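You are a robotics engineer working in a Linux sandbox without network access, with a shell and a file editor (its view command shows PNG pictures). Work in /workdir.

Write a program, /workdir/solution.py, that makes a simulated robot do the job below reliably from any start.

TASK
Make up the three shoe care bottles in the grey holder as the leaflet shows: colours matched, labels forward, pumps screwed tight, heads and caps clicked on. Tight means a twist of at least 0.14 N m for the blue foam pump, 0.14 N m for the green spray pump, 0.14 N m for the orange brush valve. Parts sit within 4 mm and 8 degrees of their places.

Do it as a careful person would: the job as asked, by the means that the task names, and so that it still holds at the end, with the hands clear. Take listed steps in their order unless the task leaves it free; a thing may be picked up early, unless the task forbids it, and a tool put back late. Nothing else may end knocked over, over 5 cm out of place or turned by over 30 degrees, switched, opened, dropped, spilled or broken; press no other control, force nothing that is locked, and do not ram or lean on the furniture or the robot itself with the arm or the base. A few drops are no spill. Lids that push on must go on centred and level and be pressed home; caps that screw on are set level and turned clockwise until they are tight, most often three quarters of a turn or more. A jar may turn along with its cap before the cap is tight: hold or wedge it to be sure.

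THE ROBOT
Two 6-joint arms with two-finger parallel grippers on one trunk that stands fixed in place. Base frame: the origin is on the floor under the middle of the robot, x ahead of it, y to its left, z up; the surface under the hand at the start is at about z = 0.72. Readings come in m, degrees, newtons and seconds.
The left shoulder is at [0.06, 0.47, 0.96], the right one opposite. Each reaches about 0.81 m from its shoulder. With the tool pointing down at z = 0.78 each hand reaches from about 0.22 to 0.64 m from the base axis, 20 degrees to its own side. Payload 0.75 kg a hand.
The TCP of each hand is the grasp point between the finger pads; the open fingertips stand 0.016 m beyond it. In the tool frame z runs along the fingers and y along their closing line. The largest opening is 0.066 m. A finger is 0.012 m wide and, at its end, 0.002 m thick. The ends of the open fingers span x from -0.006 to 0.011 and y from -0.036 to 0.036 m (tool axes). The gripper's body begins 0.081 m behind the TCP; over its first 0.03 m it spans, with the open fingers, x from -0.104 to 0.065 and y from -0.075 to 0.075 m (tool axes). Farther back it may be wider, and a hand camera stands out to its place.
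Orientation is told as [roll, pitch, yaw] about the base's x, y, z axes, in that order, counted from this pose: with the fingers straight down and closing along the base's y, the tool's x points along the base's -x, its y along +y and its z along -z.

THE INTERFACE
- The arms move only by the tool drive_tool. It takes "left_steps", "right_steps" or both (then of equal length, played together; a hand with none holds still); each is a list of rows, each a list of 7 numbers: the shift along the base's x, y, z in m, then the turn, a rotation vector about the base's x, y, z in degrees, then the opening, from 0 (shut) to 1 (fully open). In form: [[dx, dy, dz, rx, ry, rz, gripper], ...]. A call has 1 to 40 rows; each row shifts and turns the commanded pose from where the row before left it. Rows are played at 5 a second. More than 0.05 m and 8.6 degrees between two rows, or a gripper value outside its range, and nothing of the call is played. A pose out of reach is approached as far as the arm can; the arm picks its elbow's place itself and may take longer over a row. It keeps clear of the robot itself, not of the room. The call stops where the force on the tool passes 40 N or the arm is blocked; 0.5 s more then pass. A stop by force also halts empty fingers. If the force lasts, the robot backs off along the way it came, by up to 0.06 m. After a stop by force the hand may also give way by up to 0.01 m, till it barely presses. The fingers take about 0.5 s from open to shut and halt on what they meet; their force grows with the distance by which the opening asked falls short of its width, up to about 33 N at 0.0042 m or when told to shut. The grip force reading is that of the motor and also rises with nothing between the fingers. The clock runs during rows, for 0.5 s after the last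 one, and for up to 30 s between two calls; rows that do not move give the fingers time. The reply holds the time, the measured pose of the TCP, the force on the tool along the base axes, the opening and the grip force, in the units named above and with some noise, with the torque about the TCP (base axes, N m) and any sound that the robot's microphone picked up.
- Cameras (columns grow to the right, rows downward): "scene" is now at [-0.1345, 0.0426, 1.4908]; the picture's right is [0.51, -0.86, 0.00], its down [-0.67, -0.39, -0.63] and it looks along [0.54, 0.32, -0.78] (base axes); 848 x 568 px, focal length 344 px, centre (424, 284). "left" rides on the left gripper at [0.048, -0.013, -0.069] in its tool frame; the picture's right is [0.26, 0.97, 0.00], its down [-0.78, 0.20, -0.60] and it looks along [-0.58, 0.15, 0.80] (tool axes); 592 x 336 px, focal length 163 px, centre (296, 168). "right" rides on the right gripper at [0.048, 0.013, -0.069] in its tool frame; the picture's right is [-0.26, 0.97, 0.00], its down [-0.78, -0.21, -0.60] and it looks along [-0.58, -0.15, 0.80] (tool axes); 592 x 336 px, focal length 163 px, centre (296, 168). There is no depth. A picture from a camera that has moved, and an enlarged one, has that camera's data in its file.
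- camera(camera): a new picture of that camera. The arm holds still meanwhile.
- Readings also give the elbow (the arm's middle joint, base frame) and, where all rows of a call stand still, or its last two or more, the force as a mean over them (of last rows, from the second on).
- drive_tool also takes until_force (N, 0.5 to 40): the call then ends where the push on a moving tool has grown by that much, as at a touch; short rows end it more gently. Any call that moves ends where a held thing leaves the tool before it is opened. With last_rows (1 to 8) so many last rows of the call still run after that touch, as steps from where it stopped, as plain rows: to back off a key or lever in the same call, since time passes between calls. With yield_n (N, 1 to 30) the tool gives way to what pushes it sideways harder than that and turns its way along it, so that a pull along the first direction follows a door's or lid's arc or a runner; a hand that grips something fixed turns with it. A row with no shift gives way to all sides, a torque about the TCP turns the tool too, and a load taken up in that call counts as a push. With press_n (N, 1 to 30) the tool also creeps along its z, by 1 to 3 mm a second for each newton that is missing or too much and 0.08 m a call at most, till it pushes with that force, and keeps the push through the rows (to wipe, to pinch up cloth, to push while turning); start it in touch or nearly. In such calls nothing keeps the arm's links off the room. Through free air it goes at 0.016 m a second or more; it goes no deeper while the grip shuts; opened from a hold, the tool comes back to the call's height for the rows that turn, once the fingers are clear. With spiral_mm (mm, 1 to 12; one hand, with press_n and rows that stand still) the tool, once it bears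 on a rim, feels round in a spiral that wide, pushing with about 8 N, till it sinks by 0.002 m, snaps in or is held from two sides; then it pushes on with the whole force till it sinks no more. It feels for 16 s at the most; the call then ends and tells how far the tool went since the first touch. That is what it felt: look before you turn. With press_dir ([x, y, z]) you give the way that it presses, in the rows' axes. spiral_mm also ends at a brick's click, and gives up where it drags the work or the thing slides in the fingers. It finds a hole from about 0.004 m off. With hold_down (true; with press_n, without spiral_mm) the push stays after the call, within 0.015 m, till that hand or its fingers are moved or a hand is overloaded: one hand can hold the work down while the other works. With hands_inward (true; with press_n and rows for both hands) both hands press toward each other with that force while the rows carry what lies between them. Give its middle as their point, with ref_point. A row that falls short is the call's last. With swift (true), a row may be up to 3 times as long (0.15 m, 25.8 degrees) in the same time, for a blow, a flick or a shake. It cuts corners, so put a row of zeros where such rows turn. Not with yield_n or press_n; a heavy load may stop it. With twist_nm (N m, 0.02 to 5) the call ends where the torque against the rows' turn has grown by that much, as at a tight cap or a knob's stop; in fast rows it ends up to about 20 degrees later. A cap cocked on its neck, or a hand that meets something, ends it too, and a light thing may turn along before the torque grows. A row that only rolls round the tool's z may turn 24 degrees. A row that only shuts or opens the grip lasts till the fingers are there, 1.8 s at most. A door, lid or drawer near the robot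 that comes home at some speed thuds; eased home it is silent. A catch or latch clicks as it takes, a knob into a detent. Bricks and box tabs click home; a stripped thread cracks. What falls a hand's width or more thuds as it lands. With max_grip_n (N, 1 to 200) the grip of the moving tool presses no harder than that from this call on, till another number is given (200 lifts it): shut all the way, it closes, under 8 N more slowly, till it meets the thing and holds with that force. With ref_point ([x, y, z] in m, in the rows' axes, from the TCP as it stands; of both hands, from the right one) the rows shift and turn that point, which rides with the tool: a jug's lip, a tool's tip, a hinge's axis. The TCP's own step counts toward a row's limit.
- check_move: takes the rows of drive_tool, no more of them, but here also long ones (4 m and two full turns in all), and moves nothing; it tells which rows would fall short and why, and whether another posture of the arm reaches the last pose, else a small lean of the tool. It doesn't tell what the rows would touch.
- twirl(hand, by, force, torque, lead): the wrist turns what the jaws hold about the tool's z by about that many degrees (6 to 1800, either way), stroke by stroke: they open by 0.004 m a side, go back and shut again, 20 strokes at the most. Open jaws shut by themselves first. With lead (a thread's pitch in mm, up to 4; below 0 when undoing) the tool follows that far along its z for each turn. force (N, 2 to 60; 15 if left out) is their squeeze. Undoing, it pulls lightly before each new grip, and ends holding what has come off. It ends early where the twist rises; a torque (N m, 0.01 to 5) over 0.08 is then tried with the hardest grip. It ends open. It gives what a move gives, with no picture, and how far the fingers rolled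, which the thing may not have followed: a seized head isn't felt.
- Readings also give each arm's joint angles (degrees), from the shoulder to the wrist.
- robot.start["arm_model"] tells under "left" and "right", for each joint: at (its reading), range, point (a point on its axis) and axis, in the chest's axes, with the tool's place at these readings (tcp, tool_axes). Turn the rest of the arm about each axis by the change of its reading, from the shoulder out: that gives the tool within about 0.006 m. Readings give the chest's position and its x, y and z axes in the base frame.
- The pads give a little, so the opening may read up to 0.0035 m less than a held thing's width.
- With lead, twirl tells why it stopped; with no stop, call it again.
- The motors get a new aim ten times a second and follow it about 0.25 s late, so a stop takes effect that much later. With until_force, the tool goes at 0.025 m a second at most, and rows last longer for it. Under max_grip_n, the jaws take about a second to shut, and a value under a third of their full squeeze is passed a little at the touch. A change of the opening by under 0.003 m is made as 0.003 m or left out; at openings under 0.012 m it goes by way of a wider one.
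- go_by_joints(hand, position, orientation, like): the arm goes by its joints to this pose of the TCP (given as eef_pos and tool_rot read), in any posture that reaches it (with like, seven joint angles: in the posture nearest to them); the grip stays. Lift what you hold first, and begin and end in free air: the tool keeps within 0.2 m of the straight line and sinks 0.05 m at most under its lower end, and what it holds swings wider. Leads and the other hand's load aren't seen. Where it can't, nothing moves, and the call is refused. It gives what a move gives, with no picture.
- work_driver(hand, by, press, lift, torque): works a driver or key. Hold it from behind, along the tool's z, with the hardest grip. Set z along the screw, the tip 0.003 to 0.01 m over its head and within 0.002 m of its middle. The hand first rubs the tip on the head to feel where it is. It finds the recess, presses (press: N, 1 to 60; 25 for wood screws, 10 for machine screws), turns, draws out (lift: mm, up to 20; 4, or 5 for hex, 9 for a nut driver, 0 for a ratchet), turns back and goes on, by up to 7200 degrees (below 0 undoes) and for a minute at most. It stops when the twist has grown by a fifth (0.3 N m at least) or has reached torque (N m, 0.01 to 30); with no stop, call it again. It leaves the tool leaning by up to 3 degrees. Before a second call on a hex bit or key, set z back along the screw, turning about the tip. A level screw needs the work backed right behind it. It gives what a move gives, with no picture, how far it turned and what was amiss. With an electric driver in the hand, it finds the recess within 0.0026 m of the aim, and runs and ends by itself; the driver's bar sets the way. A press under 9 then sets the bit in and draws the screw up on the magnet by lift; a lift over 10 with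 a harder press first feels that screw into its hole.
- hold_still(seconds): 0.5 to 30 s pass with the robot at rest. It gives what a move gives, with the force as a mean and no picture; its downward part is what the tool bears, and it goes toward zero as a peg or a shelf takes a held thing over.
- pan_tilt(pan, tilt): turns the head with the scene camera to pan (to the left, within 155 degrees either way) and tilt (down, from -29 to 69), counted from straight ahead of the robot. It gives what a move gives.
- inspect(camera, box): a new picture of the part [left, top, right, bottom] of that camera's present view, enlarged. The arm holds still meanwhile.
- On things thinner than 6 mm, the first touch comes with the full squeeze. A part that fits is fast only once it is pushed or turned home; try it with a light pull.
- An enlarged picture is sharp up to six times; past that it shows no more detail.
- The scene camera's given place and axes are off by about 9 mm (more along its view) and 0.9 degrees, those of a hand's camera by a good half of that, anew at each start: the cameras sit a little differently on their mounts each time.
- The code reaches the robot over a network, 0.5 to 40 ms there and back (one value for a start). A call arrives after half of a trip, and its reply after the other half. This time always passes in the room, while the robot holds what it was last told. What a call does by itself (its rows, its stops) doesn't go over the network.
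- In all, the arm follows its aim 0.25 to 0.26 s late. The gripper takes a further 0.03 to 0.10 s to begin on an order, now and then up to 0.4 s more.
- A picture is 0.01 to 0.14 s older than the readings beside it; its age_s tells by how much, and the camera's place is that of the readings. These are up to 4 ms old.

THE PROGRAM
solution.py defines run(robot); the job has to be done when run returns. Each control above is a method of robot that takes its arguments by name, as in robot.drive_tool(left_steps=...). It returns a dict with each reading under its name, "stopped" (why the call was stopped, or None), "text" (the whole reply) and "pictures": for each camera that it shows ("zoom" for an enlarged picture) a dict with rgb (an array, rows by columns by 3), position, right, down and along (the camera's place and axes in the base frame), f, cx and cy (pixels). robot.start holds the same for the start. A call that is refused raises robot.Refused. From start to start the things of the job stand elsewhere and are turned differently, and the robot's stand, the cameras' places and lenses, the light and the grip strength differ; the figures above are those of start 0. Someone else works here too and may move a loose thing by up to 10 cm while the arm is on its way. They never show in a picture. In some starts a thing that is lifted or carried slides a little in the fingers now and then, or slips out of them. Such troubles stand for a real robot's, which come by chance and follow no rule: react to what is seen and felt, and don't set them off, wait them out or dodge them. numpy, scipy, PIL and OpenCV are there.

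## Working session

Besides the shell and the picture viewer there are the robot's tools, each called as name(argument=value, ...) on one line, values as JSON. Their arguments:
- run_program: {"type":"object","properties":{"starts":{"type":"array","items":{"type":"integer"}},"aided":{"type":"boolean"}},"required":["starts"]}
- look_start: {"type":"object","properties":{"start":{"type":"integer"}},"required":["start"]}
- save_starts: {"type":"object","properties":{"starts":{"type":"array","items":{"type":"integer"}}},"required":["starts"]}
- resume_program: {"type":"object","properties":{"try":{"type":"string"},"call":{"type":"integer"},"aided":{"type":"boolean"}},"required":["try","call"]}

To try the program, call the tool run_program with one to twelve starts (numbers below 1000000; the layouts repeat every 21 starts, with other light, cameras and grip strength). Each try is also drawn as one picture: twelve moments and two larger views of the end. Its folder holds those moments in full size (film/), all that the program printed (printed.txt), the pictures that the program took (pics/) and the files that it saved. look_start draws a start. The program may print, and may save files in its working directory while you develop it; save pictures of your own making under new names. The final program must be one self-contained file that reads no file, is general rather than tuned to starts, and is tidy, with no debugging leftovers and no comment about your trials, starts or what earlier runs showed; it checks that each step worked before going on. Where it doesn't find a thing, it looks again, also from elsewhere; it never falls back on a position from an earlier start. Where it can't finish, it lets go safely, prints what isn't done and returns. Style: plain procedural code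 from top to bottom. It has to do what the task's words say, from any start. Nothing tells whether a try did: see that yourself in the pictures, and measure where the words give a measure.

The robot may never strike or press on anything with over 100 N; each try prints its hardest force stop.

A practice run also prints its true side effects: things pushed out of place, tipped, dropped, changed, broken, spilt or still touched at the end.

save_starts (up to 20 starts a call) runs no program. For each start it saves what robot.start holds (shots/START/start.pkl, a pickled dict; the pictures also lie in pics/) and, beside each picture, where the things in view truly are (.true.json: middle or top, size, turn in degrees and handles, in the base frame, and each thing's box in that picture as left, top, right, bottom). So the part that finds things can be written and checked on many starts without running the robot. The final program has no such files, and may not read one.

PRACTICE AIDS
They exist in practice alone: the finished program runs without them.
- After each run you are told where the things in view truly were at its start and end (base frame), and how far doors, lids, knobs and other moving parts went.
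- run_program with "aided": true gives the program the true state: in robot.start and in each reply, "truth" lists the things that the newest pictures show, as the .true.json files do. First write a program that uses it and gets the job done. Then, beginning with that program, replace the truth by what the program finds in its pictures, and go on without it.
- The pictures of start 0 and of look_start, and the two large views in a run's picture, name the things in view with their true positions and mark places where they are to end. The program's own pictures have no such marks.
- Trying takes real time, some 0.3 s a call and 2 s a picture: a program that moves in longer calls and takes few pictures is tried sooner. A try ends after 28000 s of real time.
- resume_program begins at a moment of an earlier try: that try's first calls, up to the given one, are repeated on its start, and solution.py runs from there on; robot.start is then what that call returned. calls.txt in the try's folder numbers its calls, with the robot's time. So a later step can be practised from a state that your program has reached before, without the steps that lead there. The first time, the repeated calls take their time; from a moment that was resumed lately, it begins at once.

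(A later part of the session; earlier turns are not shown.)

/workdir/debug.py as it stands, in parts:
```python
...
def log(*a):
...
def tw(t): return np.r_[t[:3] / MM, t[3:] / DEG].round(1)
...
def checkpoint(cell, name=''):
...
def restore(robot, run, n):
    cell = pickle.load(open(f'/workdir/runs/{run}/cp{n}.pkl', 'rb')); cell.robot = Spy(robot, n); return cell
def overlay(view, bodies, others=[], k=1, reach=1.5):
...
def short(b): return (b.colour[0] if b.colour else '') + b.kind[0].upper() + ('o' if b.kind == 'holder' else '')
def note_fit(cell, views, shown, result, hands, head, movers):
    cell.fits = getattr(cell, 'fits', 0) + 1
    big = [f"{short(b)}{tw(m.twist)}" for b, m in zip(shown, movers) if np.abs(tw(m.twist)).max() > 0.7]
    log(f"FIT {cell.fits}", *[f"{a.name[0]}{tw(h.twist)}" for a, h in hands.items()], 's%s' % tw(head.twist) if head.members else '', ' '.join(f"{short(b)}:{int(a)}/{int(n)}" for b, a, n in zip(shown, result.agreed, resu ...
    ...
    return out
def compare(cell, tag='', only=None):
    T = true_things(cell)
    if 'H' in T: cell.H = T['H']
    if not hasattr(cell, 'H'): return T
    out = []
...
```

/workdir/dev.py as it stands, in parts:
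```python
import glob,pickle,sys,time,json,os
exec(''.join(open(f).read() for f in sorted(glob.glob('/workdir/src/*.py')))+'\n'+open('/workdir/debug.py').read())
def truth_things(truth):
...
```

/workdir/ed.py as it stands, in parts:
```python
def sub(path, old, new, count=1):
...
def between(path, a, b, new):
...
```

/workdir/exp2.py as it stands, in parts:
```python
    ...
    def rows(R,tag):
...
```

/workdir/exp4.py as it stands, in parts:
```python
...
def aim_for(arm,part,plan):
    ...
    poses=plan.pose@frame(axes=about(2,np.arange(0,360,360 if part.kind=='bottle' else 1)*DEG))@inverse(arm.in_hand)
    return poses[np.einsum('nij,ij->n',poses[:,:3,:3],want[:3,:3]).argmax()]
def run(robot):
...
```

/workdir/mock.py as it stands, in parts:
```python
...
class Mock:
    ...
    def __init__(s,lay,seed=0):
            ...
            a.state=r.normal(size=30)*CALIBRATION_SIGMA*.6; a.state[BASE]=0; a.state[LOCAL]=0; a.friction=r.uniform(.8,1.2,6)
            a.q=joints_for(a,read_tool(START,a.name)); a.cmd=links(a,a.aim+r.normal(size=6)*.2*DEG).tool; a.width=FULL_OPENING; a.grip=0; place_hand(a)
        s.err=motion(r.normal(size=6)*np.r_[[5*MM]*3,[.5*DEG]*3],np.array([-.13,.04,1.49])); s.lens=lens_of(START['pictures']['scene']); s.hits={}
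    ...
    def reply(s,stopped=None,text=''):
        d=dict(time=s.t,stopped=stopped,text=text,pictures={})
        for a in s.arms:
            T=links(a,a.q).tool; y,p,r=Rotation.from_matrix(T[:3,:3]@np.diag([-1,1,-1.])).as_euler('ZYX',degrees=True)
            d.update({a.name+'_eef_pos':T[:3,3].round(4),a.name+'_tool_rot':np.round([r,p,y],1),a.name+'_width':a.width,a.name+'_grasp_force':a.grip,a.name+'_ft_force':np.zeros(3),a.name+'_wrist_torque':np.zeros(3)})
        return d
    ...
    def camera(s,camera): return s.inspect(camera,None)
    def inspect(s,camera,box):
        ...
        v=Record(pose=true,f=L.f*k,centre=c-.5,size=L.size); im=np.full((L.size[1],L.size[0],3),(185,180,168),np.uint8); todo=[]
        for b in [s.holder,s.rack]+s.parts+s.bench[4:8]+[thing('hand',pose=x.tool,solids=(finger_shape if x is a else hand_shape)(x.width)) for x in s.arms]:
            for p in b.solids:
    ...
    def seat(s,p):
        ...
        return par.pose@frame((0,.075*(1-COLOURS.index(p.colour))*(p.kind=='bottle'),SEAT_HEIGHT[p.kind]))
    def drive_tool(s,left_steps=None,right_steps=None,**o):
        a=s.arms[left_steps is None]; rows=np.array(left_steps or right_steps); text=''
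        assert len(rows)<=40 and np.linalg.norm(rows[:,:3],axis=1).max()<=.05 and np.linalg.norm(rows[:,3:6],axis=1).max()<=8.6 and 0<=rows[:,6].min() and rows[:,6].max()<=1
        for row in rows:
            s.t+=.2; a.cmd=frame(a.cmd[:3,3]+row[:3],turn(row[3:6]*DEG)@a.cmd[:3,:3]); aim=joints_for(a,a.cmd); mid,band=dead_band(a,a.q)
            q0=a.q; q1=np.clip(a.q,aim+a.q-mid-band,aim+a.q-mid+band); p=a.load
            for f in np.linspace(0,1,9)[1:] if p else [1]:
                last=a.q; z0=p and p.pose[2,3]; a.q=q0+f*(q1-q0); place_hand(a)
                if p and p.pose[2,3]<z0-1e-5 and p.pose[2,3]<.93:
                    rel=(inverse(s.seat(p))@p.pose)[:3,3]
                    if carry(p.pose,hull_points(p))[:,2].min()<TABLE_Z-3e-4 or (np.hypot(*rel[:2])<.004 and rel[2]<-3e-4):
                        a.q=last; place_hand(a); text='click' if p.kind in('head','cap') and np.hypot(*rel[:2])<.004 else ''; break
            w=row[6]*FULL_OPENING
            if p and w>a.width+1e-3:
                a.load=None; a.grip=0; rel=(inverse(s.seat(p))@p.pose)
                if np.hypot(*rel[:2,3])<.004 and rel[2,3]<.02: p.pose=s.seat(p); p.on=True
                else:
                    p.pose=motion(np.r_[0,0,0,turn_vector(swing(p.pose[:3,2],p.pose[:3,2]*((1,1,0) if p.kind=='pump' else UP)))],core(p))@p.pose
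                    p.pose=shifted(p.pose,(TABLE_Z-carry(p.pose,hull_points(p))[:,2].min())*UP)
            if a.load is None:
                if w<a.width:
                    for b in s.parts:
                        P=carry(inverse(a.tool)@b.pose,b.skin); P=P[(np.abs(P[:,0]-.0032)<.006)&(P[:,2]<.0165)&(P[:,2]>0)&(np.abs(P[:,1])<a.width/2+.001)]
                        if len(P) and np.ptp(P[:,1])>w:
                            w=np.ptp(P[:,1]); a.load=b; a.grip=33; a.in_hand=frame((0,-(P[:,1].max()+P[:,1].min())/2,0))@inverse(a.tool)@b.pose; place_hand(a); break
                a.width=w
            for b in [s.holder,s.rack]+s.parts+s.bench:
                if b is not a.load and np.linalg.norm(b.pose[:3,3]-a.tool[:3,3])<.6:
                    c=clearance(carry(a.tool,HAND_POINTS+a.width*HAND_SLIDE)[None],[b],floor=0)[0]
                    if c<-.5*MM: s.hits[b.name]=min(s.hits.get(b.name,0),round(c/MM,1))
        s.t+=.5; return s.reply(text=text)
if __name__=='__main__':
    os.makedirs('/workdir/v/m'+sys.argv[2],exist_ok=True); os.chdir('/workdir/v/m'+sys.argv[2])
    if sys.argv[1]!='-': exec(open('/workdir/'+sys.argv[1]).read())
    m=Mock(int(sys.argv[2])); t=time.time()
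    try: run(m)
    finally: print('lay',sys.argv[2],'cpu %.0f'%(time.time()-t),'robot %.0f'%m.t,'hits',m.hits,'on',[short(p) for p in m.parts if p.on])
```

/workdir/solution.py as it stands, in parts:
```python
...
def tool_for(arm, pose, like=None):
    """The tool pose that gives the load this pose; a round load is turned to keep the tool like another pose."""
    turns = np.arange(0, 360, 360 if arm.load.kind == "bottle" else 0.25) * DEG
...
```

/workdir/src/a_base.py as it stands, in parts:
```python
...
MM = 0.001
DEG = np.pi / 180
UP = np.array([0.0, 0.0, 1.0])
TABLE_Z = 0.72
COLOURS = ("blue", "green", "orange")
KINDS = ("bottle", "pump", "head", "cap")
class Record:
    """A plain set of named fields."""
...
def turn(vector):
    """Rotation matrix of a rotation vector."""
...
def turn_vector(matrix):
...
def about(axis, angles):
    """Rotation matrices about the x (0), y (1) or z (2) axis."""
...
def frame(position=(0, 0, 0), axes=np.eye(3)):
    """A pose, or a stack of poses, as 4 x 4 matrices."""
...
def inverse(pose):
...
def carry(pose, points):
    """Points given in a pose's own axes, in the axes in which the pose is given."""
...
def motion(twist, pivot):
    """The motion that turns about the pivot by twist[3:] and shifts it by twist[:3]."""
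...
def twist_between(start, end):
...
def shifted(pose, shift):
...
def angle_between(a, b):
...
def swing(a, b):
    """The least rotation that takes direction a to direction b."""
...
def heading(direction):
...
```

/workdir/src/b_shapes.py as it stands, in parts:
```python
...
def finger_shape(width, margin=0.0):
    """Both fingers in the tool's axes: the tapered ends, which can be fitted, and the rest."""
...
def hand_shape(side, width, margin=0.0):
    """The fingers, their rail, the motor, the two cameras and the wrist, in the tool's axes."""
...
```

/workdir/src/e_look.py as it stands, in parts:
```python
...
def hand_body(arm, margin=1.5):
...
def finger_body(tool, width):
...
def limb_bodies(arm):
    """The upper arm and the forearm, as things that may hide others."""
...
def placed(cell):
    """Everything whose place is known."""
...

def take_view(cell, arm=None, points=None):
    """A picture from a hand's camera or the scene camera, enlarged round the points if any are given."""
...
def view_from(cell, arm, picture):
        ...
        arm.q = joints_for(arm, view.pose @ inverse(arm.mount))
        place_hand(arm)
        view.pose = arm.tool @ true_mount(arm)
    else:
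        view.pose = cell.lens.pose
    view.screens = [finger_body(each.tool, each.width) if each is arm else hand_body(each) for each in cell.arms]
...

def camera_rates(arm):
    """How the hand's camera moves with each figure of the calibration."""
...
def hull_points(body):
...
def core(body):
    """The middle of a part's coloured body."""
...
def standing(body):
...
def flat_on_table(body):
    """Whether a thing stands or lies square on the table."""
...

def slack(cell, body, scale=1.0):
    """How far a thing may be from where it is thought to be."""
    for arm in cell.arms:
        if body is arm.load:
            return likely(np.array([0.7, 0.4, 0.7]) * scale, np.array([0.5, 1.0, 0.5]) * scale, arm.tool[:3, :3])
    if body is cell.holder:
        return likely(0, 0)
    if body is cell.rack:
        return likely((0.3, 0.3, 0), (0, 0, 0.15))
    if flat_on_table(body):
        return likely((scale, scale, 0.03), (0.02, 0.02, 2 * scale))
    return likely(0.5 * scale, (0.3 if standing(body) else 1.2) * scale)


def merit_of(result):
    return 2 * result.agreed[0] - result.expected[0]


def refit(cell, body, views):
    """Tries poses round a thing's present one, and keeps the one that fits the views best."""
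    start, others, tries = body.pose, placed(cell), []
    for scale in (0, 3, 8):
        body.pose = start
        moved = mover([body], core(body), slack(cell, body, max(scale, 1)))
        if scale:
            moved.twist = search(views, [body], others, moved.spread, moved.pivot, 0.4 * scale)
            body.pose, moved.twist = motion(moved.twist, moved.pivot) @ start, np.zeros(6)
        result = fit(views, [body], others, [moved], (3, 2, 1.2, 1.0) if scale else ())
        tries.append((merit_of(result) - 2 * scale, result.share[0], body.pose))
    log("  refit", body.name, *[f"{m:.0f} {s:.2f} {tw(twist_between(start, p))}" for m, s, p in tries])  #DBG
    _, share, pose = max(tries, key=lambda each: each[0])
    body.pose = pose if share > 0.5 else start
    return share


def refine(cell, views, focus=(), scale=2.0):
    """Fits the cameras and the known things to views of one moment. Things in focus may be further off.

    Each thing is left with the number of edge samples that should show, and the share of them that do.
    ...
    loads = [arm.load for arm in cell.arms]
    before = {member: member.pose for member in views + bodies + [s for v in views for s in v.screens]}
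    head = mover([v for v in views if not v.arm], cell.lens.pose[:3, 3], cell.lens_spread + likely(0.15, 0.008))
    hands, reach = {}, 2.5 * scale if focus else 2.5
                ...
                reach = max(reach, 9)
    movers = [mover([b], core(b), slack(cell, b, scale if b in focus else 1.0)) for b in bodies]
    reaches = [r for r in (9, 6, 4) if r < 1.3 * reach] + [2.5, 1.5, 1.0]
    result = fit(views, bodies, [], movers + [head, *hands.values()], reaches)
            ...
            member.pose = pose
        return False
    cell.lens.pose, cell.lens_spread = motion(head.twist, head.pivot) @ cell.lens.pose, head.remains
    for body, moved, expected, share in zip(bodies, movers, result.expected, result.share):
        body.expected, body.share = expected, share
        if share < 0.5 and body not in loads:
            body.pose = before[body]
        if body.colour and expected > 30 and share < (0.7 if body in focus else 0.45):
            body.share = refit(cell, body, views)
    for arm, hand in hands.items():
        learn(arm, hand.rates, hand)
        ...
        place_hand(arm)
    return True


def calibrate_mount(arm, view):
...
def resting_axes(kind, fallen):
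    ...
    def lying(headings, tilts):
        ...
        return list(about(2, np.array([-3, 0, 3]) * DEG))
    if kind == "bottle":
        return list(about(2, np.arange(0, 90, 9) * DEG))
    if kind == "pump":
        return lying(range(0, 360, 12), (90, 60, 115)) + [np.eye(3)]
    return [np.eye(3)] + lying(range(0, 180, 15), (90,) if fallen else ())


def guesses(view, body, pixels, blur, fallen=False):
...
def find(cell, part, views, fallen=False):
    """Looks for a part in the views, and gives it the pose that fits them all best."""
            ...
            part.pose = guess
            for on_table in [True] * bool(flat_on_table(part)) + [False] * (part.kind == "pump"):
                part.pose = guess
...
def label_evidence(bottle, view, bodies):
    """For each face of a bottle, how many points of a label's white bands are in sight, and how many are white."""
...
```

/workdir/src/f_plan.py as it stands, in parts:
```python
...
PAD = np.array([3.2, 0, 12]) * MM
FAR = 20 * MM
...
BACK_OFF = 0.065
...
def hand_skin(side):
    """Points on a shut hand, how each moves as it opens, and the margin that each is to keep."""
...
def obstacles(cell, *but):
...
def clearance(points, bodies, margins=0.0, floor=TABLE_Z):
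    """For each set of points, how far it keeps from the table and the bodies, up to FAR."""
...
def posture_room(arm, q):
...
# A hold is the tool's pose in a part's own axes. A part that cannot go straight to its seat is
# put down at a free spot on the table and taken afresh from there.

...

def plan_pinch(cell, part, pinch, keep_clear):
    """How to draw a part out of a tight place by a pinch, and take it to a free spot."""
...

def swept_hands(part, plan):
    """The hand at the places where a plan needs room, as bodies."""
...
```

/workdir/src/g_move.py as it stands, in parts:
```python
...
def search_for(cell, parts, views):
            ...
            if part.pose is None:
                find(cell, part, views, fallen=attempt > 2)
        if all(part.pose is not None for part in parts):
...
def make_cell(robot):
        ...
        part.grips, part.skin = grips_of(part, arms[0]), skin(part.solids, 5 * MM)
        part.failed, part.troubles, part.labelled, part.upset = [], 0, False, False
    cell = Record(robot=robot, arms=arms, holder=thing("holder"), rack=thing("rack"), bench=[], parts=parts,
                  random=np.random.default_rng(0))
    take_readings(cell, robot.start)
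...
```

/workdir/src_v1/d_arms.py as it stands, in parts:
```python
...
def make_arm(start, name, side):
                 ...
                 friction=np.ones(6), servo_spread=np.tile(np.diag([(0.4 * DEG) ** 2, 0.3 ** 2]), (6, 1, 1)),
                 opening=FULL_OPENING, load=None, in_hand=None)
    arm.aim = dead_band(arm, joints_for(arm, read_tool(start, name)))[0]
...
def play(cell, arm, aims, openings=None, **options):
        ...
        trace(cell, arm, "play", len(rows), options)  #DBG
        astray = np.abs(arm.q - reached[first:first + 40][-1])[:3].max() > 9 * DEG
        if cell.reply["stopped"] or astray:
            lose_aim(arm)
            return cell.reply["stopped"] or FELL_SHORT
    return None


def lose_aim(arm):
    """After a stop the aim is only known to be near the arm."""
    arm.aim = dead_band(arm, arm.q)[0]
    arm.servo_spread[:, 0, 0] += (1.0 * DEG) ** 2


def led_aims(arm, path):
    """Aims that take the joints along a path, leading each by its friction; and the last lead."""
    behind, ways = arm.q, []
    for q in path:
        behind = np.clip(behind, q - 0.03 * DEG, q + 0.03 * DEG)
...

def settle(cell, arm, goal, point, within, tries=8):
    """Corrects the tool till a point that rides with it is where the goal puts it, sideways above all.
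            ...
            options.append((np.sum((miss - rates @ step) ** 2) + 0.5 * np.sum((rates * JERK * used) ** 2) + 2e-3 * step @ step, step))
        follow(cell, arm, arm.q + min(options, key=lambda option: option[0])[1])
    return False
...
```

```bash
cd /workdir; python3 - <<'E'
from ed import *
# ---- arms: sounds, dropped loads
sub('src/d_arms.py','''        place_hand(arm)
    cell.reply = reply
''','''        place_hand(arm)
    cell.reply = reply
    cell.snapped |= "snap" in str(reply.get("heard"))
''')
sub('src/d_arms.py','''        astray = np.abs(arm.q - reached[first:first + 40][-1])[:3].max() > 9 * DEG
        if cell.reply["stopped"] or astray:
            lose_aim(arm)
            return cell.reply["stopped"] or FELL_SHORT
    return None
''','''        astray = np.abs(arm.q - reached[first:first + 40][-1])[:3].max() > 9 * DEG
        stopped = cell.reply["stopped"] or (FELL_SHORT if astray else None)
        if stopped:
            lose_aim(arm)
        check_loads(cell)
        if stopped:
            return stopped
    return None


def check_loads(cell):
    for arm in cell.arms:
        if arm.load is not None and arm.width < 0.3 * arm.grip_width:
            part, arm.load = arm.load, None
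            part.pose, part.upset = None, True
            raise Trouble(f"the {part.name} slipped out of the fingers")
''')
sub('src/d_arms.py','opening=FULL_OPENING, load=None, in_hand=None)','opening=FULL_OPENING, load=None, in_hand=None, grip_width=0.0)')
sub('src/g_move.py','random=np.random.default_rng(0))','snapped=False, random=np.random.default_rng(0))')

# ---- looking
between('src/e_look.py','def take_view(cell','def camera_rates','''def lens_now(cell, arm):
    """A hand's camera, or the scene camera, as it stands, with what of the robot may be in its way."""
    screens = [finger_body(each.tool, each.width) if each is arm else hand_body(each) for each in cell.arms]
    screens += [limb for each in cell.arms if each is not arm for limb in limb_bodies(each)]
    pose = arm.tool @ true_mount(arm) if arm else cell.lens.pose
    return Record(**{**vars(arm.lens if arm else cell.lens), "pose": pose, "screens": screens})


def take_view(cell, arm=None, points=None):
    """A picture from a hand's camera or the scene camera, enlarged round the points if any are given."""
    name = arm.name if arm else "scene"
    if points is None:
        picture = cell.robot.camera(camera=name)["pictures"][name]
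    else:
        lens = lens_now(cell, arm)
        pixels = np.clip(project(lens, points)[0], 0, lens.size)
        half = np.clip((np.ptp(pixels, axis=0) / lens.size).max(), 1 / 6, 0.98) * lens.size / 2
        centre = np.clip((pixels.max(0) + pixels.min(0)) / 2, half, lens.size - half)
        picture = cell.robot.inspect(camera=name, box=[int(v) for v in np.r_[centre - half, centre + half]])["pictures"]["zoom"]
    return view_from(cell, arm, picture)


def view_from(cell, arm, picture):
    view = make_view(picture)
    if arm:
        arm.q = joints_for(arm, view.pose @ inverse(arm.mount))
        place_hand(arm)
    lens = lens_now(cell, arm)
    view.arm, view.pose, view.screens = arm, lens.pose, lens.screens
    return view


''')
between('src/e_look.py','def slack(cell','def merit_of','''def slack(cell, body, scale=1.0):
    """How far a thing may be from where it is thought to be. A round one is taken not to spin."""
    holders = [arm for arm in cell.arms if body is arm.load]
    if holders:
        tight = min(scale, 2.5)
        spread = likely((0.7 * scale, 0.4 * tight, 0.7 * scale), (0.5 * tight, scale, 0.5 * tight), holders[0].tool[:3, :3])
    elif body is cell.holder:
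        spread = likely(0, 0)
    elif body is cell.rack:
        spread = likely((0.3, 0.3, 0), (0, 0, 0.15))
    elif body.fitted:
        spread = likely((0.4, 0.4, 0.15), (0.15, 0.15, 0.6))
    elif flat_on_table(body):
        spread = likely((scale, scale, 0.03), (0.02, 0.02, 2 * scale))
    else:
        spread = likely(0.5 * scale, (0.5 if standing(body) else 1.2) * scale)
    spin = np.r_[0, 0, 0, body.pose[:3, 2]] * (body.kind in KINDS[1:])
    keep = np.eye(6) - np.outer(spin, spin)
    return keep @ spread @ keep + likely(0, 0)


''')
between('src/e_look.py','def refit(cell','def refine(','''def refit(cell, body, views):
    """Tries poses ever farther round a thing's present one, and keeps the one that fits the views best."""
    start, others, tries = body.pose, placed(cell), []
    for scale in (0, 3, 8, 20) if any(body is arm.load for arm in cell.arms) else (0, 3, 8):
        if tries and max(share for _, share, _ in tries) > 0.75:
            break
        body.pose = start
        moved = mover([body], core(body), slack(cell, body, max(scale, 1)))
        if scale:
            moved.twist = search(views, [body], others, moved.spread, moved.pivot, 0.4 * scale)
            body.pose, moved.twist = motion(moved.twist, moved.pivot) @ start, np.zeros(6)
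        result = fit(views, [body], others, [moved], (3, 2, 1.2, 1.0) if scale else ())
        tries.append((merit_of(result) - 2 * scale, result.share[0], body.pose))
    log("  refit", body.name, *[f"{m:.0f} {s:.2f} {tw(twist_between(start, p))}" for m, s, p in tries])  #DBG
    _, share, pose = max(tries, key=lambda each: each[0])
    body.pose = pose if share > 0.5 else start
    return share if share > 0.5 else tries[0][1]


''')
sub('src/e_look.py','''    before = {member: member.pose for member in views + bodies + [s for v in views for s in v.screens]}
''','''    before = {member: member.pose for member in views + placed(cell) + [s for v in views for s in v.screens]}
''')
sub('src/e_look.py','''    movers = [mover([b], core(b), slack(cell, b, scale if b in focus else 1.0)) for b in bodies]
''','''    stacks = [[part for part in cell.parts if part.fitted and part.colour == colour] for colour in COLOURS]
    groups = [[b] for b in bodies if not b.fitted] + [stack for stack in stacks if stack]
    movers = [mover(group, core(group[0]), slack(cell, group[0], scale if group[0] in focus else 1.0)) for group in groups]
''')
sub('src/e_look.py','''    for body, moved, expected, share in zip(bodies, movers, result.expected, result.share):
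        body.expected, body.share = expected, share
        if share < 0.5 and body not in loads:
            body.pose = before[body]
        if body.colour and expected > 30 and share < (0.7 if body in focus else 0.45):
            body.share = refit(cell, body, views)
''','''    for body, expected, share in zip(bodies, result.expected, result.share):
        body.expected, body.share = expected, share
        if share < 0.5 and body not in loads and not body.fitted:
            body.pose = before[body]
        free = body.colour and not body.fitted and (len(views) > 1 or body not in loads)
        if free and expected > 30 and share < (0.7 if body in focus else 0.45):
            body.share = refit(cell, body, views)
''')
sub('debug.py','big = [f"{short(b)}{tw(m.twist)}" for b, m in zip(shown, movers) if','big = [f"{short(m.members[0])}{tw(m.twist)}" for m in movers if')
sub('src/e_look.py','''    if kind == "bottle":
        return list(about(2, np.arange(0, 90, 9) * DEG))
    if kind == "pump":
        return lying(range(0, 360, 12), (90, 60, 115)) + [np.eye(3)]
    return [np.eye(3)] + lying(range(0, 180, 15), (90,) if fallen else ())
''','''    if kind == "pump":
        return lying(range(0, 360, 12), (90, 60, 115)) + [np.eye(3)]
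    upright = list(about(2, np.arange(0, 90, 9) * DEG)) if kind == "bottle" else [np.eye(3)]
    return upright + (lying(range(0, 360, 15), (90,)) + lying([0], (180,) * (kind != "bottle")) if fallen else [])
''')
sub('src/e_look.py','''            for on_table in [True] * bool(flat_on_table(part)) + [False] * (part.kind == "pump"):''',
'''            for on_table in [True] * bool(flat_on_table(part)) + [False] * (part.kind == "pump" or fallen):''')
sub('src/g_move.py','find(cell, part, views, fallen=attempt > 2)','find(cell, part, views, fallen=part.upset or attempt > 5)')

# ---- planning: setting down whatever is held
between('src/f_plan.py','def plan_pinch(cell','def swept_hands','''def plan_set_down(cell, part, arm, in_hand, width, keep_clear=()):
    """How to take a part, held like this, to a free spot."""
    holds = frame(axes=about(2, np.arange(0, 360, 360 if part.kind == "bottle" else 15) * DEG)) @ inverse(in_hand)
    grips = Record(holds=holds[None], width=np.array([width]), cost=np.zeros(1))
    start = np.array([np.full((1, len(holds)), 0 if each is arm else np.inf) for each in cell.arms])
    to_come = stacks_to_come(cell, part)
    end = seat_costs(cell, part, fixtures(cell) + to_come)
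    return plan_relay(cell, part, grips, start, end, obstacles(cell, part) + to_come + list(keep_clear), Record(cost=np.inf))


def plan_pinch(cell, part, pinch, keep_clear):
    """How to draw a part out of a tight place by a pinch, and take it to a free spot."""
    plan = plan_set_down(cell, part, pinch.arm, gripped(part, inverse(pinch.hold)), pinch.width, keep_clear)
    plan.hold, plan.way, plan.lift = pinch.hold, pinch.way, (part.pose @ pinch.hold)[:3, :3] @ pinch.way * BACK_OFF
    return plan


''')
E
cat > src/h_handle.py <<'E'


# ---------------------------------------------------------------- watching

def watch_places(cell, worker, part, points, tools):
    """Joint angles at which the idle hand's camera sees the points from the side, clear of the working hand at these poses."""
    arm, count, draw = other_arm(cell, worker), 8000, cell.random.uniform
    bearing, dip, distance = draw(-np.pi, np.pi, count), draw(5 * DEG, 55 * DEG, count), draw(0.2, 0.55, count)
    axes = about(2, bearing) @ about(1, np.pi / 2 + dip)
    askew = about(2, draw(-np.pi, np.pi, count)) @ about(0, draw(-0.45, 0.3, count)) @ about(1, draw(-0.3, 0.3, count))
    cameras = frame(points.mean(0) - axes[..., 2] * distance[:, None], axes @ askew)
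    posts = cameras @ inverse(true_mount(arm))
    q = joints_to_reach(arm, posts)
    own = heading(points.mean(0) - (worker.tool @ true_mount(worker))[:3, 3])
    worth = (0.25 + np.abs(np.sin(bearing - own))) * np.cos(dip) / (0.25 + distance) * (1 - 0.06 * np.abs(q - arm.q).max(1))
    usable = np.flatnonzero((posture_room(arm, q) > 6 * DEG) & (posts[:, 2, 3] > 0.84) & (posts[:, 2, 2] < 0.1))
    order = usable[np.argsort(-worth[usable])][:300]
    hand = hand_shape(worker.side, FULL_OPENING, 30)
    keep_off = obstacles(cell) + limb_bodies(worker) + [Record(pose=tool, solids=hand) for tool in [worker.tool, *tools]]
    screens = obstacles(cell, part, parent_of(cell, part)) + [hand_body(worker)] + limb_bodies(worker)
    options = []
    for k in order[hand_clearance(arm, posts[order], FULL_OPENING, keep_off, 0.8) > 0.9 * FAR][::3][:50]:
        lens = Record(**{**vars(arm.lens), "pose": cameras[k], "screens": [finger_body(posts[k], FULL_OPENING)]})
        options.append((worth[k] * clear_sight(lens, points, screens).mean() ** 2, k))
    log("watch", len(usable), *[np.array([w, int(bearing[k] / DEG), int(dip[k] / DEG), distance[k]]) for w, k in sorted(options)[::-1][:2]], "own", int(own / DEG))  #DBG
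    return [q[k] for _, k in sorted(options)[::-1][:6]]


def post_watcher(cell, worker, part, points, tool):
    """Brings the idle hand to where it can watch the points while the other works its way to a pose and back."""
    arm = other_arm(cell, worker)
    for goal in watch_places(cell, worker, part, points, [tool, tool @ frame((0, 0, -BACK_OFF))]):
        if plan_path(cell, arm, goal, FULL_OPENING, persist=False) is not None:
            travel(cell, arm, goal, FULL_OPENING, alone=False)
            refine(cell, [take_view(cell, arm)])
            return


def look_at(cell, part, worker, points=None):
    """Fits a part anew, seen from the working hand and from each other camera that has it in sight.

    Given points, the working hand's view too is enlarged, round them and the part. Returns whether
    the part shows where it is now thought to be.
    """
    shell = carry(part.pose, hull_points(part)[::3])
    framed = shell if points is None else np.vstack([points, shell])
    framed = framed.mean(0) + 1.25 * (framed - framed.mean(0))
    views = [take_view(cell, worker, None if points is None else framed)]
    for arm in (other_arm(cell, worker), None):
        near = arm is None or np.linalg.norm(arm.tool[:3, 3] - core(part)) < 0.6
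        if near and clear_sight(lens_now(cell, arm), shell, obstacles(cell, part)).mean() > 0.25:
            views.append(take_view(cell, arm, framed))
    return refine(cell, views, [part]) and (part.share > 0.45 or part.expected < 20)


# ---------------------------------------------------------------- taking and putting down

def tool_for(arm, pose, like=None):
    """The tool pose that gives the load this pose; a round load is turned to keep the tool like another pose."""
    turns = np.arange(0, 360, 360 if arm.load.kind == "bottle" else 0.25) * DEG
    tools = pose @ frame(axes=about(2, turns)) @ inverse(arm.in_hand)
    return tools[np.einsum("nij,ij->n", tools[:, :3, :3], (arm.tool if like is None else like)[:3, :3]).argmax()]


def way_room(cell, arm, part, tools, opening):
    """How far the hand keeps from everything but the part at these poses; below 0 if it cannot reach them."""
    if posture_room(arm, joints_to_reach(arm, tools)).min() < 0:
        return -1.0
    return hand_clearance(arm, tools, opening, obstacles(cell, part), TABLE_Z - 3 * MM, 0.15).min()


def best_opening(cell, arm, part, tools, width):
    """The opening that shares the room best between a part and what stands round it."""
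    openings = np.minimum(width + np.arange(4, 21, 1.5) * MM, FULL_OPENING)
    rooms = np.array([(way_room(cell, arm, part, tools, opening),
                       1.5 * hand_clearance(arm, tools, opening, [part], 0, 0).min() - 1 * MM) for opening in openings])
    return openings[np.exp(-rooms.clip(-0.02) / (2 * MM)).sum(1).argmin()]


def check_approach(cell, plan, tools_at, opening, room):
    """Looks at the part that the hand is coming for, and makes sure that the plan still holds."""
    part = plan.part
    if not look_at(cell, part, plan.arm):
        part.pose = None
        raise Trouble(f"the {part.name} is not where it was")
    now = way_room(cell, plan.arm, part, tools_at(np.arange(4) * 0.015), opening)
    log("room", round(room / MM, 1), round(now / MM, 1), "opening", round(opening / MM, 1))  #DBG
    if now < min(room - (1 + part.troubles) * MM, 1.5 * MM):
        raise Trouble(f"there is less room round the {part.name} than it seemed")


def take(cell, plan):
    """Takes a part as planned, and lifts it free."""
    arm, part = plan.arm, plan.part

    def tools_at(back):
        return part.pose @ plan.hold @ frame(np.multiply.outer(back, plan.way))

    opening = best_opening(cell, arm, part, tools_at(np.arange(4) * 0.015), plan.width)
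    room = way_room(cell, arm, part, tools_at(np.arange(4) * 0.015), opening)
    travel(cell, arm, joints_to_reach(arm, tools_at(BACK_OFF)), opening)
    if not flat_on_table(part):
        post_watcher(cell, arm, part, carry(part.pose, hull_points(part)[::5]), tools_at(0))
    check_approach(cell, plan, tools_at, opening, room)
    way_back = tools_at(BACK_OFF)
    near = (22 * MM - carry(inverse(plan.hold), part.skin)[:, 2].min()).clip(0.015, 0.05)
    try:
        move_straight(cell, arm, tools_at(near))
        check_approach(cell, plan, tools_at, opening, room)
        settle(cell, arm, tools_at(near), PAD, 1.2 * MM, 3)
        stopped = move_straight(cell, arm, tools_at(0), 0.007, free=False)
        settle(cell, arm, tools_at(0), PAD, 0.9 * MM, 0 if stopped else 3, free=False)
        log("at grip", tw(twist_between(tools_at(0), arm.tool)))  #DBG
        part.failed.append(tools_at(0))
        if np.linalg.norm(carry(arm.tool, PAD) - carry(tools_at(0), PAD)) > 3.5 * MM:
            raise Trouble(f"the fingers met something at the {part.name}")
        set_opening(cell, arm, 0, max_grip_n=200)
        if not max(plan.width - 5 * MM, 0.5 * MM) < arm.width < plan.width + 2.5 * MM:
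            set_opening(cell, arm, opening)
            raise Trouble(f"the fingers missed the {part.name}")
    except Trouble:
        move_straight(cell, arm, way_back, free=False)
        raise
    lift = max(lift_for(part, obstacles(cell, part)), 0.04) * UP if plan.lift is None else plan.lift
    arm.load, arm.in_hand, arm.grip_width = part, gripped(part, inverse(arm.tool) @ part.pose), arm.width
    stopped = move_straight(cell, arm, shifted(arm.tool, lift), free=False)
    look_at(cell, part, arm)
    log("in hand", tw(twist_between(inverse(plan.hold), arm.in_hand)), part.share, part.expected)  #DBG
    compare(cell, "lifted", [part])  #DBG
    if stopped:
        raise Trouble(f"the {part.name} did not come free")
    part.failed.clear()


def hover(cell, arm, pose, height, like, points):
    """Carries the load to a height above a pose, with the other hand watching it and the points there."""
    part = arm.load
    travel(cell, arm, joints_to_reach(arm, tool_for(arm, shifted(pose, height * UP), like)))
    post_watcher(cell, arm, part, points, tool_for(arm, pose))
    seen = look_at(cell, part, arm, points)
    compare(cell, "hover", [part])  #DBG
    return seen


def let_go(cell, arm):
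    """Lets the arm's push go, opens the fingers and draws the hand back."""
    part = arm.load
    push_down(cell, arm, arm.q, 0)
    opening = best_opening(cell, arm, part, arm.tool @ frame(np.outer(np.arange(4) * 0.015, -UP)), arm.width + 1.5 * MM)
    arm.load = None
    set_opening(cell, arm, opening)
    move_straight(cell, arm, arm.tool @ frame((0, 0, -BACK_OFF)), free=False)


def push_down(cell, arm, q, force):
    """Aims the joints beyond the angles q by as much as makes the load bear straight down with a force."""
    chain = links(arm, q)
    torques = joint_loads(chain, carry(chain.tool, arm.in_hand[:3, 3]), -force * UP)
    middle, band = dead_band(arm, q)
    aim = middle + torques / STIFFNESS + band * np.clip(torques / 0.3, -1, 1)
    return play(cell, arm, np.array([(arm.aim + aim) / 2, aim, aim, aim]))


def come_to_rest(part):
    """The pose in which a part settles when it is let go on the table."""
    axis = part.pose[:3, 2]
    level = swing(axis, axis * (UP if abs(axis[2]) > 0.7 else (1, 1, 0)))
    pose = motion(np.r_[0, 0, 0, turn_vector(level)], core(part)) @ part.pose
    return shifted(pose, (TABLE_Z - carry(pose, hull_points(part))[:, 2].min()) * UP)


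def put_down(cell, plan):
    """Sets the load down on the table."""
    arm, part = plan.arm, plan.arm.load
    hover(cell, arm, plan.pose, 0.03, plan.tool, carry(plan.pose, hull_points(part)[::5]))
    move_straight(cell, arm, tool_for(arm, shifted(plan.pose, 10 * MM * UP)))
    look_at(cell, part, arm, carry(plan.pose, hull_points(part)[::5]))
    move_straight(cell, arm, tool_for(arm, shifted(plan.pose, -2.5 * MM * UP)), 0.005, free=False)
    log("put down", tw(twist_between(plan.pose, part.pose))[:3], round(angle_between(plan.pose[:3, 2], part.pose[:3, 2]) / DEG, 1))  #DBG
    let_go(cell, arm)
    part.pose = come_to_rest(part)
    if not look_at(cell, part, arm):
        part.pose, part.upset = None, True
    compare(cell, "put", [part])  #DBG


# ---------------------------------------------------------------- fitting parts
# The stages on each kind's way to its seat, in mm above it: the height at which it is lined up, how
# closely, the place on its axis that counts, the height to which it is lowered, and the one that it must pass.
STAGES = dict(bottle=[(37, 0.7, 0, 26, 29.5), (26, None, 0, -3, 2)], pump=[(84, 2.5, -64, 68, 73), (16, 0.9, 0, 2, 8.5)],
              head=[(15, 0.7, 0, 3, 8)], cap=[(36, 1.8, 0, 13, 16.5), (11.5, 0.8, 0, -1, 3.5)])
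MOUTH = dict(bottle=(21, 33, 46), pump=(18, -3, 21), head=(18, -28, 22), cap=(18, -8, 42))
PITCH = 3 * MM
COLLAR = GRIP_PLACES["pump"][0][1] * MM


def mouth_of(cell, part):
    """Points round the place where a part meets its seat."""
    half, low, high = MOUTH[part.kind]
    return carry(seat_of(cell, part), corners((0, 0, (low + high) / 2), (half, half, (high - low) / 2)) * MM)


def off_seat(cell, part, end=0.0):
    """How far a place on a part's axis is beside and above its place on the seat, and how far the part leans."""
    local = inverse(seat_of(cell, part)) @ part.pose
    miss = carry(local, end * UP) - end * UP
    return Record(beside=np.hypot(*miss[:2]), above=miss[2], lean=angle_between(local[:3, 2], UP))


def line_up(cell, arm, above, within, end):
    """Brings the load to a height above its seat, with a place on its axis plumb over it."""
    part = arm.load
    for attempt in range(6):
        goal = tool_for(arm, seat_of(cell, part, above))
        if way_room(cell, arm, part, np.array([goal, tool_for(arm, seat_of(cell, part))]), arm.width) < -1 * MM:
            raise Trouble(f"the {part.name} lies badly in the fingers")
        miss = twist_between(arm.tool, goal)
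        if np.linalg.norm(miss[:3]) > 4 * MM or np.linalg.norm(miss[3:]) > 2 * DEG:
            move_straight(cell, arm, goal, 0.007)
        settle(cell, arm, goal, carry(arm.in_hand, end * UP), 0.85 * within)
        seen, off = look_at(cell, part, arm, mouth_of(cell, part)), off_seat(cell, part, end)
        log("line up", round(off.beside / MM, 2), round(off.above / MM, 1), round(off.lean / DEG, 2), seen)  #DBG
        if seen and off.beside < within * (1 + 0.15 * attempt) and off.lean < (1.8 + 0.2 * attempt) * DEG:
            return
    raise Trouble(f"the {part.name} could not be lined up")


def lower_into_seat(cell, arm):
    """Takes the load through its stages. Returns whether it went all the way."""
    part = arm.load
    for above, within, end, down_to, past in STAGES[part.kind]:
        if within:
            line_up(cell, arm, above * MM, within * MM, end * MM)
            compare(cell, "lined", [part])  #DBG
        move_straight(cell, arm, tool_for(arm, seat_of(cell, part, down_to * MM)), 0.004, free=False)
        seen, off = look_at(cell, part, arm, mouth_of(cell, part)), off_seat(cell, part)
        log("lowered", down_to, round(off.beside / MM, 2), round(off.above / MM, 1), round(off.lean / DEG, 2), seen)  #DBG
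        if not seen or off.above > past * MM or off.lean > 7 * DEG:
            return False
    return True


def press_home(cell, arm):
    """Pushes a head or a cap down, harder and harder, till it is heard to snap on."""
    part = arm.load
    for force in (4, 6, 8, 10, 12, 14, 16, 18):
        if not cell.snapped:
            level = seat_of(cell, part, np.clip(off_seat(cell, part).above, 0, 8 * MM))
            push_down(cell, arm, joints_to_reach(arm, tool_for(arm, level)), force)
            log("press", force, round(off_seat(cell, part).beside / MM, 2), round(off_seat(cell, part).above / MM, 1), cell.snapped)  #DBG
    return cell.snapped


def plan_stroke(cell, pump):
    """The arm, and its holds on the collar 4 degrees apart, for the best clockwise stroke."""
    bodies, best = obstacles(cell, pump, parent_of(cell, pump)), Record(merit=0)
    headings = -np.arange(0, 720, 4) * DEG
    for arm, lean in itertools.product(cell.arms, np.array([0, 10, -10, 15, -15, 20, -20, 25, -25, 30, -30, 35, 40, 50]) * DEG):
        holds = tool_pose(GRIP_PLACES["pump"][0][0] * MM * UP, headings, lean) @ frame(-PAD)
        tools = frame(pump.pose[:3, 3]) @ holds
        q = joints_to_reach(arm, np.stack([tools, tools @ frame((0, 0, -BACK_OFF))]))
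        good = (posture_room(arm, q).min(0) > 4 * DEG) & np.r_[True, np.abs(np.diff(q[0], axis=0)).max(1) < 9 * DEG]
        if good.sum() * 4 > best.merit:
            good[good] = hand_clearance(arm, tools[good], COLLAR + 10 * MM, bodies) > 4 * MM
        run = max(np.split(np.arange(len(good)), np.flatnonzero(~good)), key=len)[1:]
        run = run[max(len(run) - 46, 0) // 2:][:46]
        merit = 4 * len(run) * np.cos(lean) ** 4
        if merit > best.merit:
            best = Record(merit=merit, arm=arm, holds=holds[run])
    if best.merit < 15:
        raise Trouble(f"there is no room to turn the {pump.name}")
    return best


def wring(cell, arm, pump, path):
    """Turns on step by step, and tells whether the collar resists with well over the twist that is asked."""
    twists = []
    for q in path:
        play(cell, arm, np.tile(led_aims(arm, q[None])[0], (3, 1)))
        twists.append((arm.torque + np.cross(arm.tool[:3, 3] - core(pump), arm.force))[2])
        if np.sum(np.array(twists) > 0.24) > 1:
            break
    log("wring", np.array(twists))  #DBG
    return np.sum(np.array(twists) > 0.19) > 1


def screw_tight(cell, pump):
    """Turns a pump that rests on its bottle, stroke by stroke, till it is down and tight."""
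    stroke = plan_stroke(cell, pump)
    arm, resisted, turned = stroke.arm, False, 0.0
    log("STROKE", arm.name, len(stroke.holds) * 4, round(stroke.merit))  #DBG
    start = frame(pump.pose[:3, 3]) @ stroke.holds[0] @ frame((0, 0, -BACK_OFF))
    travel(cell, arm, joints_to_reach(arm, start), COLLAR + 10 * MM)
    look_at(cell, pump, arm)
    rest = np.clip(off_seat(cell, pump).above, 0, 2 * PITCH)
    move_straight(cell, arm, frame(seat_of(cell, pump, rest)[:3, 3]) @ stroke.holds[0], free=False)
    for _ in range(30):
        pump.pose = seat_of(cell, pump, max(rest - PITCH * turned / 360, 0))
        tools = frame(pump.pose[:3, 3]) @ stroke.holds
        settle(cell, arm, tools[0], PAD, 1 * MM, 4, free=False)
        set_opening(cell, arm, 0, max_grip_n=28)
        gripping = abs(arm.width - COLLAR) < 4 * MM
        path = joints_to_reach(arm, shifted(tools, np.outer(np.linspace(0, -1.2 * MM, len(tools)), UP)))
        doubt = gripping and (resisted or turned > 800)
        tight = doubt and wring(cell, arm, pump, path[1:7])
        if gripping and not tight:
            aims = led_aims(arm, path[min(7 if doubt else 1, len(path) - 1):])[0]
            resisted = play(cell, arm, np.vstack([aims, aims[-1], aims[-1]]), twist_nm=0.2) is not None
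        reached = np.abs(path - arm.q).sum(1).argmin()
        turned += 4 * reached
        log("stroke", 4 * reached, turned, resisted, tight, round(arm.width / MM, 1))  #DBG
        set_opening(cell, arm, COLLAR + 10 * MM)
        if tight or not gripping or turned > 1500:
            break
        follow(cell, arm, joints_to_reach(arm, np.vstack([tools[reached::-2], tools[:1]])), free=False)
    move_straight(cell, arm, arm.tool @ frame((0, 0, -BACK_OFF)), free=False)
    seen = look_at(cell, pump, arm, mouth_of(cell, pump))
    log("screwed", seen, round(off_seat(cell, pump).above / MM, 1))  #DBG
    compare(cell, "screwed", [pump])  #DBG
    if not (tight and seen and off_seat(cell, pump).above < 2.5 * MM):
        raise Trouble(f"the {pump.name} did not screw down tight")


def fit_part(cell, plan):
    """Puts the load on its seat, presses it on if it snaps, lets go and looks whether it sits."""
    arm, part = plan.arm, plan.part
    hover(cell, arm, seat_of(cell, part), RISE[part.kind], plan.tool, mouth_of(cell, part))
    checkpoint(cell, "hover " + part.name)  #DBG
    cell.snapped = False
    for attempt in range(4):
        try:
            if lower_into_seat(cell, arm) and (part.kind in KINDS[:2] or press_home(cell, arm)):
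                break
        finally:
            pass
        move_straight(cell, arm, shifted(arm.tool, max(RISE[part.kind] - off_seat(cell, part).above, 0.01) * UP), free=False)
        look_at(cell, part, arm, mouth_of(cell, part))
    else:
        raise Trouble(f"the {part.name} would not go home")
    let_go(cell, arm)
    part.pose = seat_of(cell, part, 2 * PITCH * (part.kind == "pump"))
    seen, off = look_at(cell, part, arm, mouth_of(cell, part)), off_seat(cell, part)
    log("SEATED", part.name, seen, round(part.share, 2), round(off.beside / MM, 2), round(off.above / MM, 1), round(off.lean / DEG, 2))  #DBG
    compare(cell, "placed", [part])  #DBG
    if not seen or off.beside > 3 * MM or off.lean > 5 * DEG or off.above > (9 if part.kind == "pump" else 3) * MM:
        raise Trouble(f"the {part.name} does not sit right")
    part.fitted, part.on_thread = part.kind != "pump", part.kind == "pump"
E
python3 - <<'E'
import sys; sys.path.insert(0,'/workdir')
from ed import *
sub('src/h_handle.py','''    for attempt in range(4):
        try:
            if lower_into_seat(cell, arm) and (part.kind in KINDS[:2] or press_home(cell, arm)):
                break
        finally:
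            pass
        move_straight(cell, arm, shifted(arm.tool, max(RISE[part.kind] - off_seat(cell, part).above, 0.01) * UP), free=False)
        look_at(cell, part, arm, mouth_of(cell, part))
    else:
        raise Trouble(f"the {part.name} would not go home")
''','''    for attempt in itertools.count():
        if lower_into_seat(cell, arm) and (part.kind in KINDS[:2] or press_home(cell, arm)):
            break
        move_straight(cell, arm, shifted(arm.tool, max(RISE[part.kind] - off_seat(cell, part).above, 0.005) * UP), free=False)
        if not look_at(cell, part, arm, mouth_of(cell, part)) or attempt == 3:
            raise Trouble(f"the {part.name} would not go home")
''')
sub('src/h_handle.py','''    """Brings the load to a height above its seat, with a place on its axis plumb over it."""''','''    """Brings the load to a height above its seat, with a place on its axis plumb over it. Returns whether it could."""''')
sub('src/h_handle.py','''            raise Trouble(f"the {part.name} lies badly in the fingers")''','''            return False''')
sub('src/h_handle.py','''* DEG:
            return
    raise Trouble(f"the {part.name} could not be lined up")''','''* DEG:
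            return True
    return False''')
sub('src/h_handle.py','''        if within:
            line_up(cell, arm, above * MM, within * MM, end * MM)
            compare(cell, "lined", [part])  #DBG
''','''        if within and not line_up(cell, arm, above * MM, within * MM, end * MM):
            return False
        compare(cell, "lined", [part])  #DBG
''')
sub('src/d_arms.py','def settle(cell, arm, goal, point, within, tries=8):','def settle(cell, arm, goal, point, within, tries=8, free=True):')
sub('src/d_arms.py','follow(cell, arm, arm.q + min(options, key=lambda option: option[0])[1])','follow(cell, arm, arm.q + min(options, key=lambda option: option[0])[1], free)')
sub('src/g_move.py','part.failed, part.troubles, part.labelled, part.upset = [], 0, False, False','part.failed, part.troubles, part.labelled, part.upset, part.on_thread = [], 0, False, False, False')
E
cat > src/i_job.py <<'E'


# ---------------------------------------------------------------- the job

def set_aside(cell, arm):
    """Puts what a hand still holds down at a free spot."""
    plan = plan_set_down(cell, arm.load, arm, arm.in_hand, arm.width + 1.5 * MM)
    if not np.isfinite(plan.cost):
        raise Trouble(f"there is no place for the {arm.load.name}")
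    put_down(cell, plan)


def retire_both(cell):
    """Takes both arms out of the way, the higher hand first unless the other is in its way."""
    first, second = sorted(cell.arms, key=lambda arm: -arm.tool[2, 3])
    if plan_path(cell, first, rest_joints(first), first.opening, persist=False) is None:
        first, second = second, first
    retire(cell, first)
    retire(cell, second)


def front_label_shows(cell, bottle, views):
    """False if the views show the front of a bottle in the holder to be bare."""
    seen, white = sum(label_evidence(bottle, view, obstacles(cell, bottle)) for view in views)[0]
    log("front label", bottle.name, seen, white)  #DBG
    return seen < 8 or white > 0.3 * seen


def take_stock(cell):
    """Frees the hands and looks the bench over; finds anew whatever is not where it was."""
    for arm in cell.arms:
        if arm.load is not None:
            set_aside(cell, arm)
    retire_both(cell)
    for part in cell.parts:
        part.pose = seat_of(cell, part) if part.fitted else part.pose
    views = bench_views(cell)
    if not refine(cell, views):
        raise Trouble("the bench could not be made out")
    for part in cell.parts:
        if part.pose is None or (part.expected > 20 and part.share < 0.3):
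            print(f"Looking for the {part.name} again.")
            part.pose, part.fitted, part.on_thread, part.labelled = None, False, False, False
        elif part.kind == "bottle" and part.fitted and not front_label_shows(cell, part, views):
            part.fitted = part.labelled = False
    search_for(cell, cell.parts, views)
    read_labels(cell, views)
    compare(cell, "stock")  #DBG


def make_move(cell):
    """Screws on the pump that waits for it, or else moves the next part."""
    pump = next((part for part in cell.parts if part.on_thread and not part.fitted), None)
    plan = None if pump else next_move(cell)
    part = pump or plan.part
    try:
        if pump:
            screw_tight(cell, pump)
            pump.fitted = True
        else:
            log("PLAN", part.name, plan.arm.name, "cost %.1f" % plan.cost, "final" if plan.final else "relay", "pinch" * (plan.lift is not None), "w", plan.width / MM, "lean", round(np.arccos(-(part.pose @ plan.hold)[2, 2]) / DEG), round(np.arccos(-plan.tool[2, 2]) / DEG), "t", cell.reply["time"])  #DBG
            take(cell, plan)
            (fit_part if plan.final else put_down)(cell, plan)
    except Trouble:
        part.troubles += 1
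        raise


def work(cell):
    """Makes move after move, taking stock in between, till all is done or nothing helps."""
    setbacks = 0
    for _ in range(70):
        try:
            take_stock(cell)
            checkpoint(cell, "stock")  #DBG
            if all(part.fitted for part in cell.parts):
                return
            make_move(cell)
            setbacks = 0
        except Trouble as trouble:
            print(f"Setback: {trouble}.")
            log("TROUBLE", trouble)  #DBG
            setbacks += 1
            if setbacks > 7:
                return


def wind_up(cell):
    """Lowers what is still held till it stands, lets go, and takes the arms away."""
    for arm in cell.arms:
        if arm.load is not None:
            drop = carry(arm.load.pose, arm.load.skin)[:, 2].min() - TABLE_Z
            move_straight(cell, arm, shifted(arm.tool, -(drop + 2 * MM) * UP), free=False, until_force=12)
            let_go(cell, arm)
    retire_both(cell)


def run(robot):
    cell = make_cell(robot)
    for stage in ((survey, work), (wind_up,)):
        try:
            for step in stage:
                step(cell)
        except (Trouble, robot.Refused) as trouble:
            print(f"Stopped: {trouble}.")
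    undone = [part.name for part in cell.parts if not part.fitted]
    print("Not done: " + ", ".join(undone) + "." if undone else "All three bottles are made up.")
    log("END", undone, cell.reply["time"])  #DBG
E
python3 - <<'E'
import sys; sys.path.insert(0,'/workdir')
from ed import *
sub('mock.py',"(finger_shape if x is a else hand_shape)(x.width)","finger_shape(x.width) if x is a else hand_shape(x.side,x.width)")
sub('mock.py',"a.width=FULL_OPENING; a.grip=0;","a.width=FULL_OPENING; a.grip=0; a.skin=hand_skin(a.side); a.tz=0;")
sub('mock.py',"a.name+'_wrist_torque':np.zeros(3)","a.name+'_wrist_torque':np.array([0,0,a.tz])")
sub('mock.py',"d=dict(time=s.t,stopped=stopped,text=text,pictures={})","d=dict(time=s.t,stopped=stopped,text=text,pictures={},heard=text)")
between('mock.py',"    def drive_tool","if __name__",'''    def drive_tool(s,left_steps=None,right_steps=None,**o):
        a=s.arms[left_steps is None]; rows=np.array(left_steps or right_steps); text=''; stopped=None
        assert len(rows)<=40 and np.linalg.norm(rows[:,:3],axis=1).max()<=.05 and np.linalg.norm(rows[:,3:6],axis=1).max()<=8.6 and 0<=rows[:,6].min() and rows[:,6].max()<=1
        for row in rows:
            s.t+=.2; a.cmd=frame(a.cmd[:3,3]+row[:3],turn(row[3:6]*DEG)@a.cmd[:3,:3]); aim=joints_for(a,a.cmd); mid,band=dead_band(a,a.q)
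            q0=a.q; q1=np.clip(a.q,aim+a.q-mid-band,aim+a.q-mid+band); p=a.load; T0=a.tool
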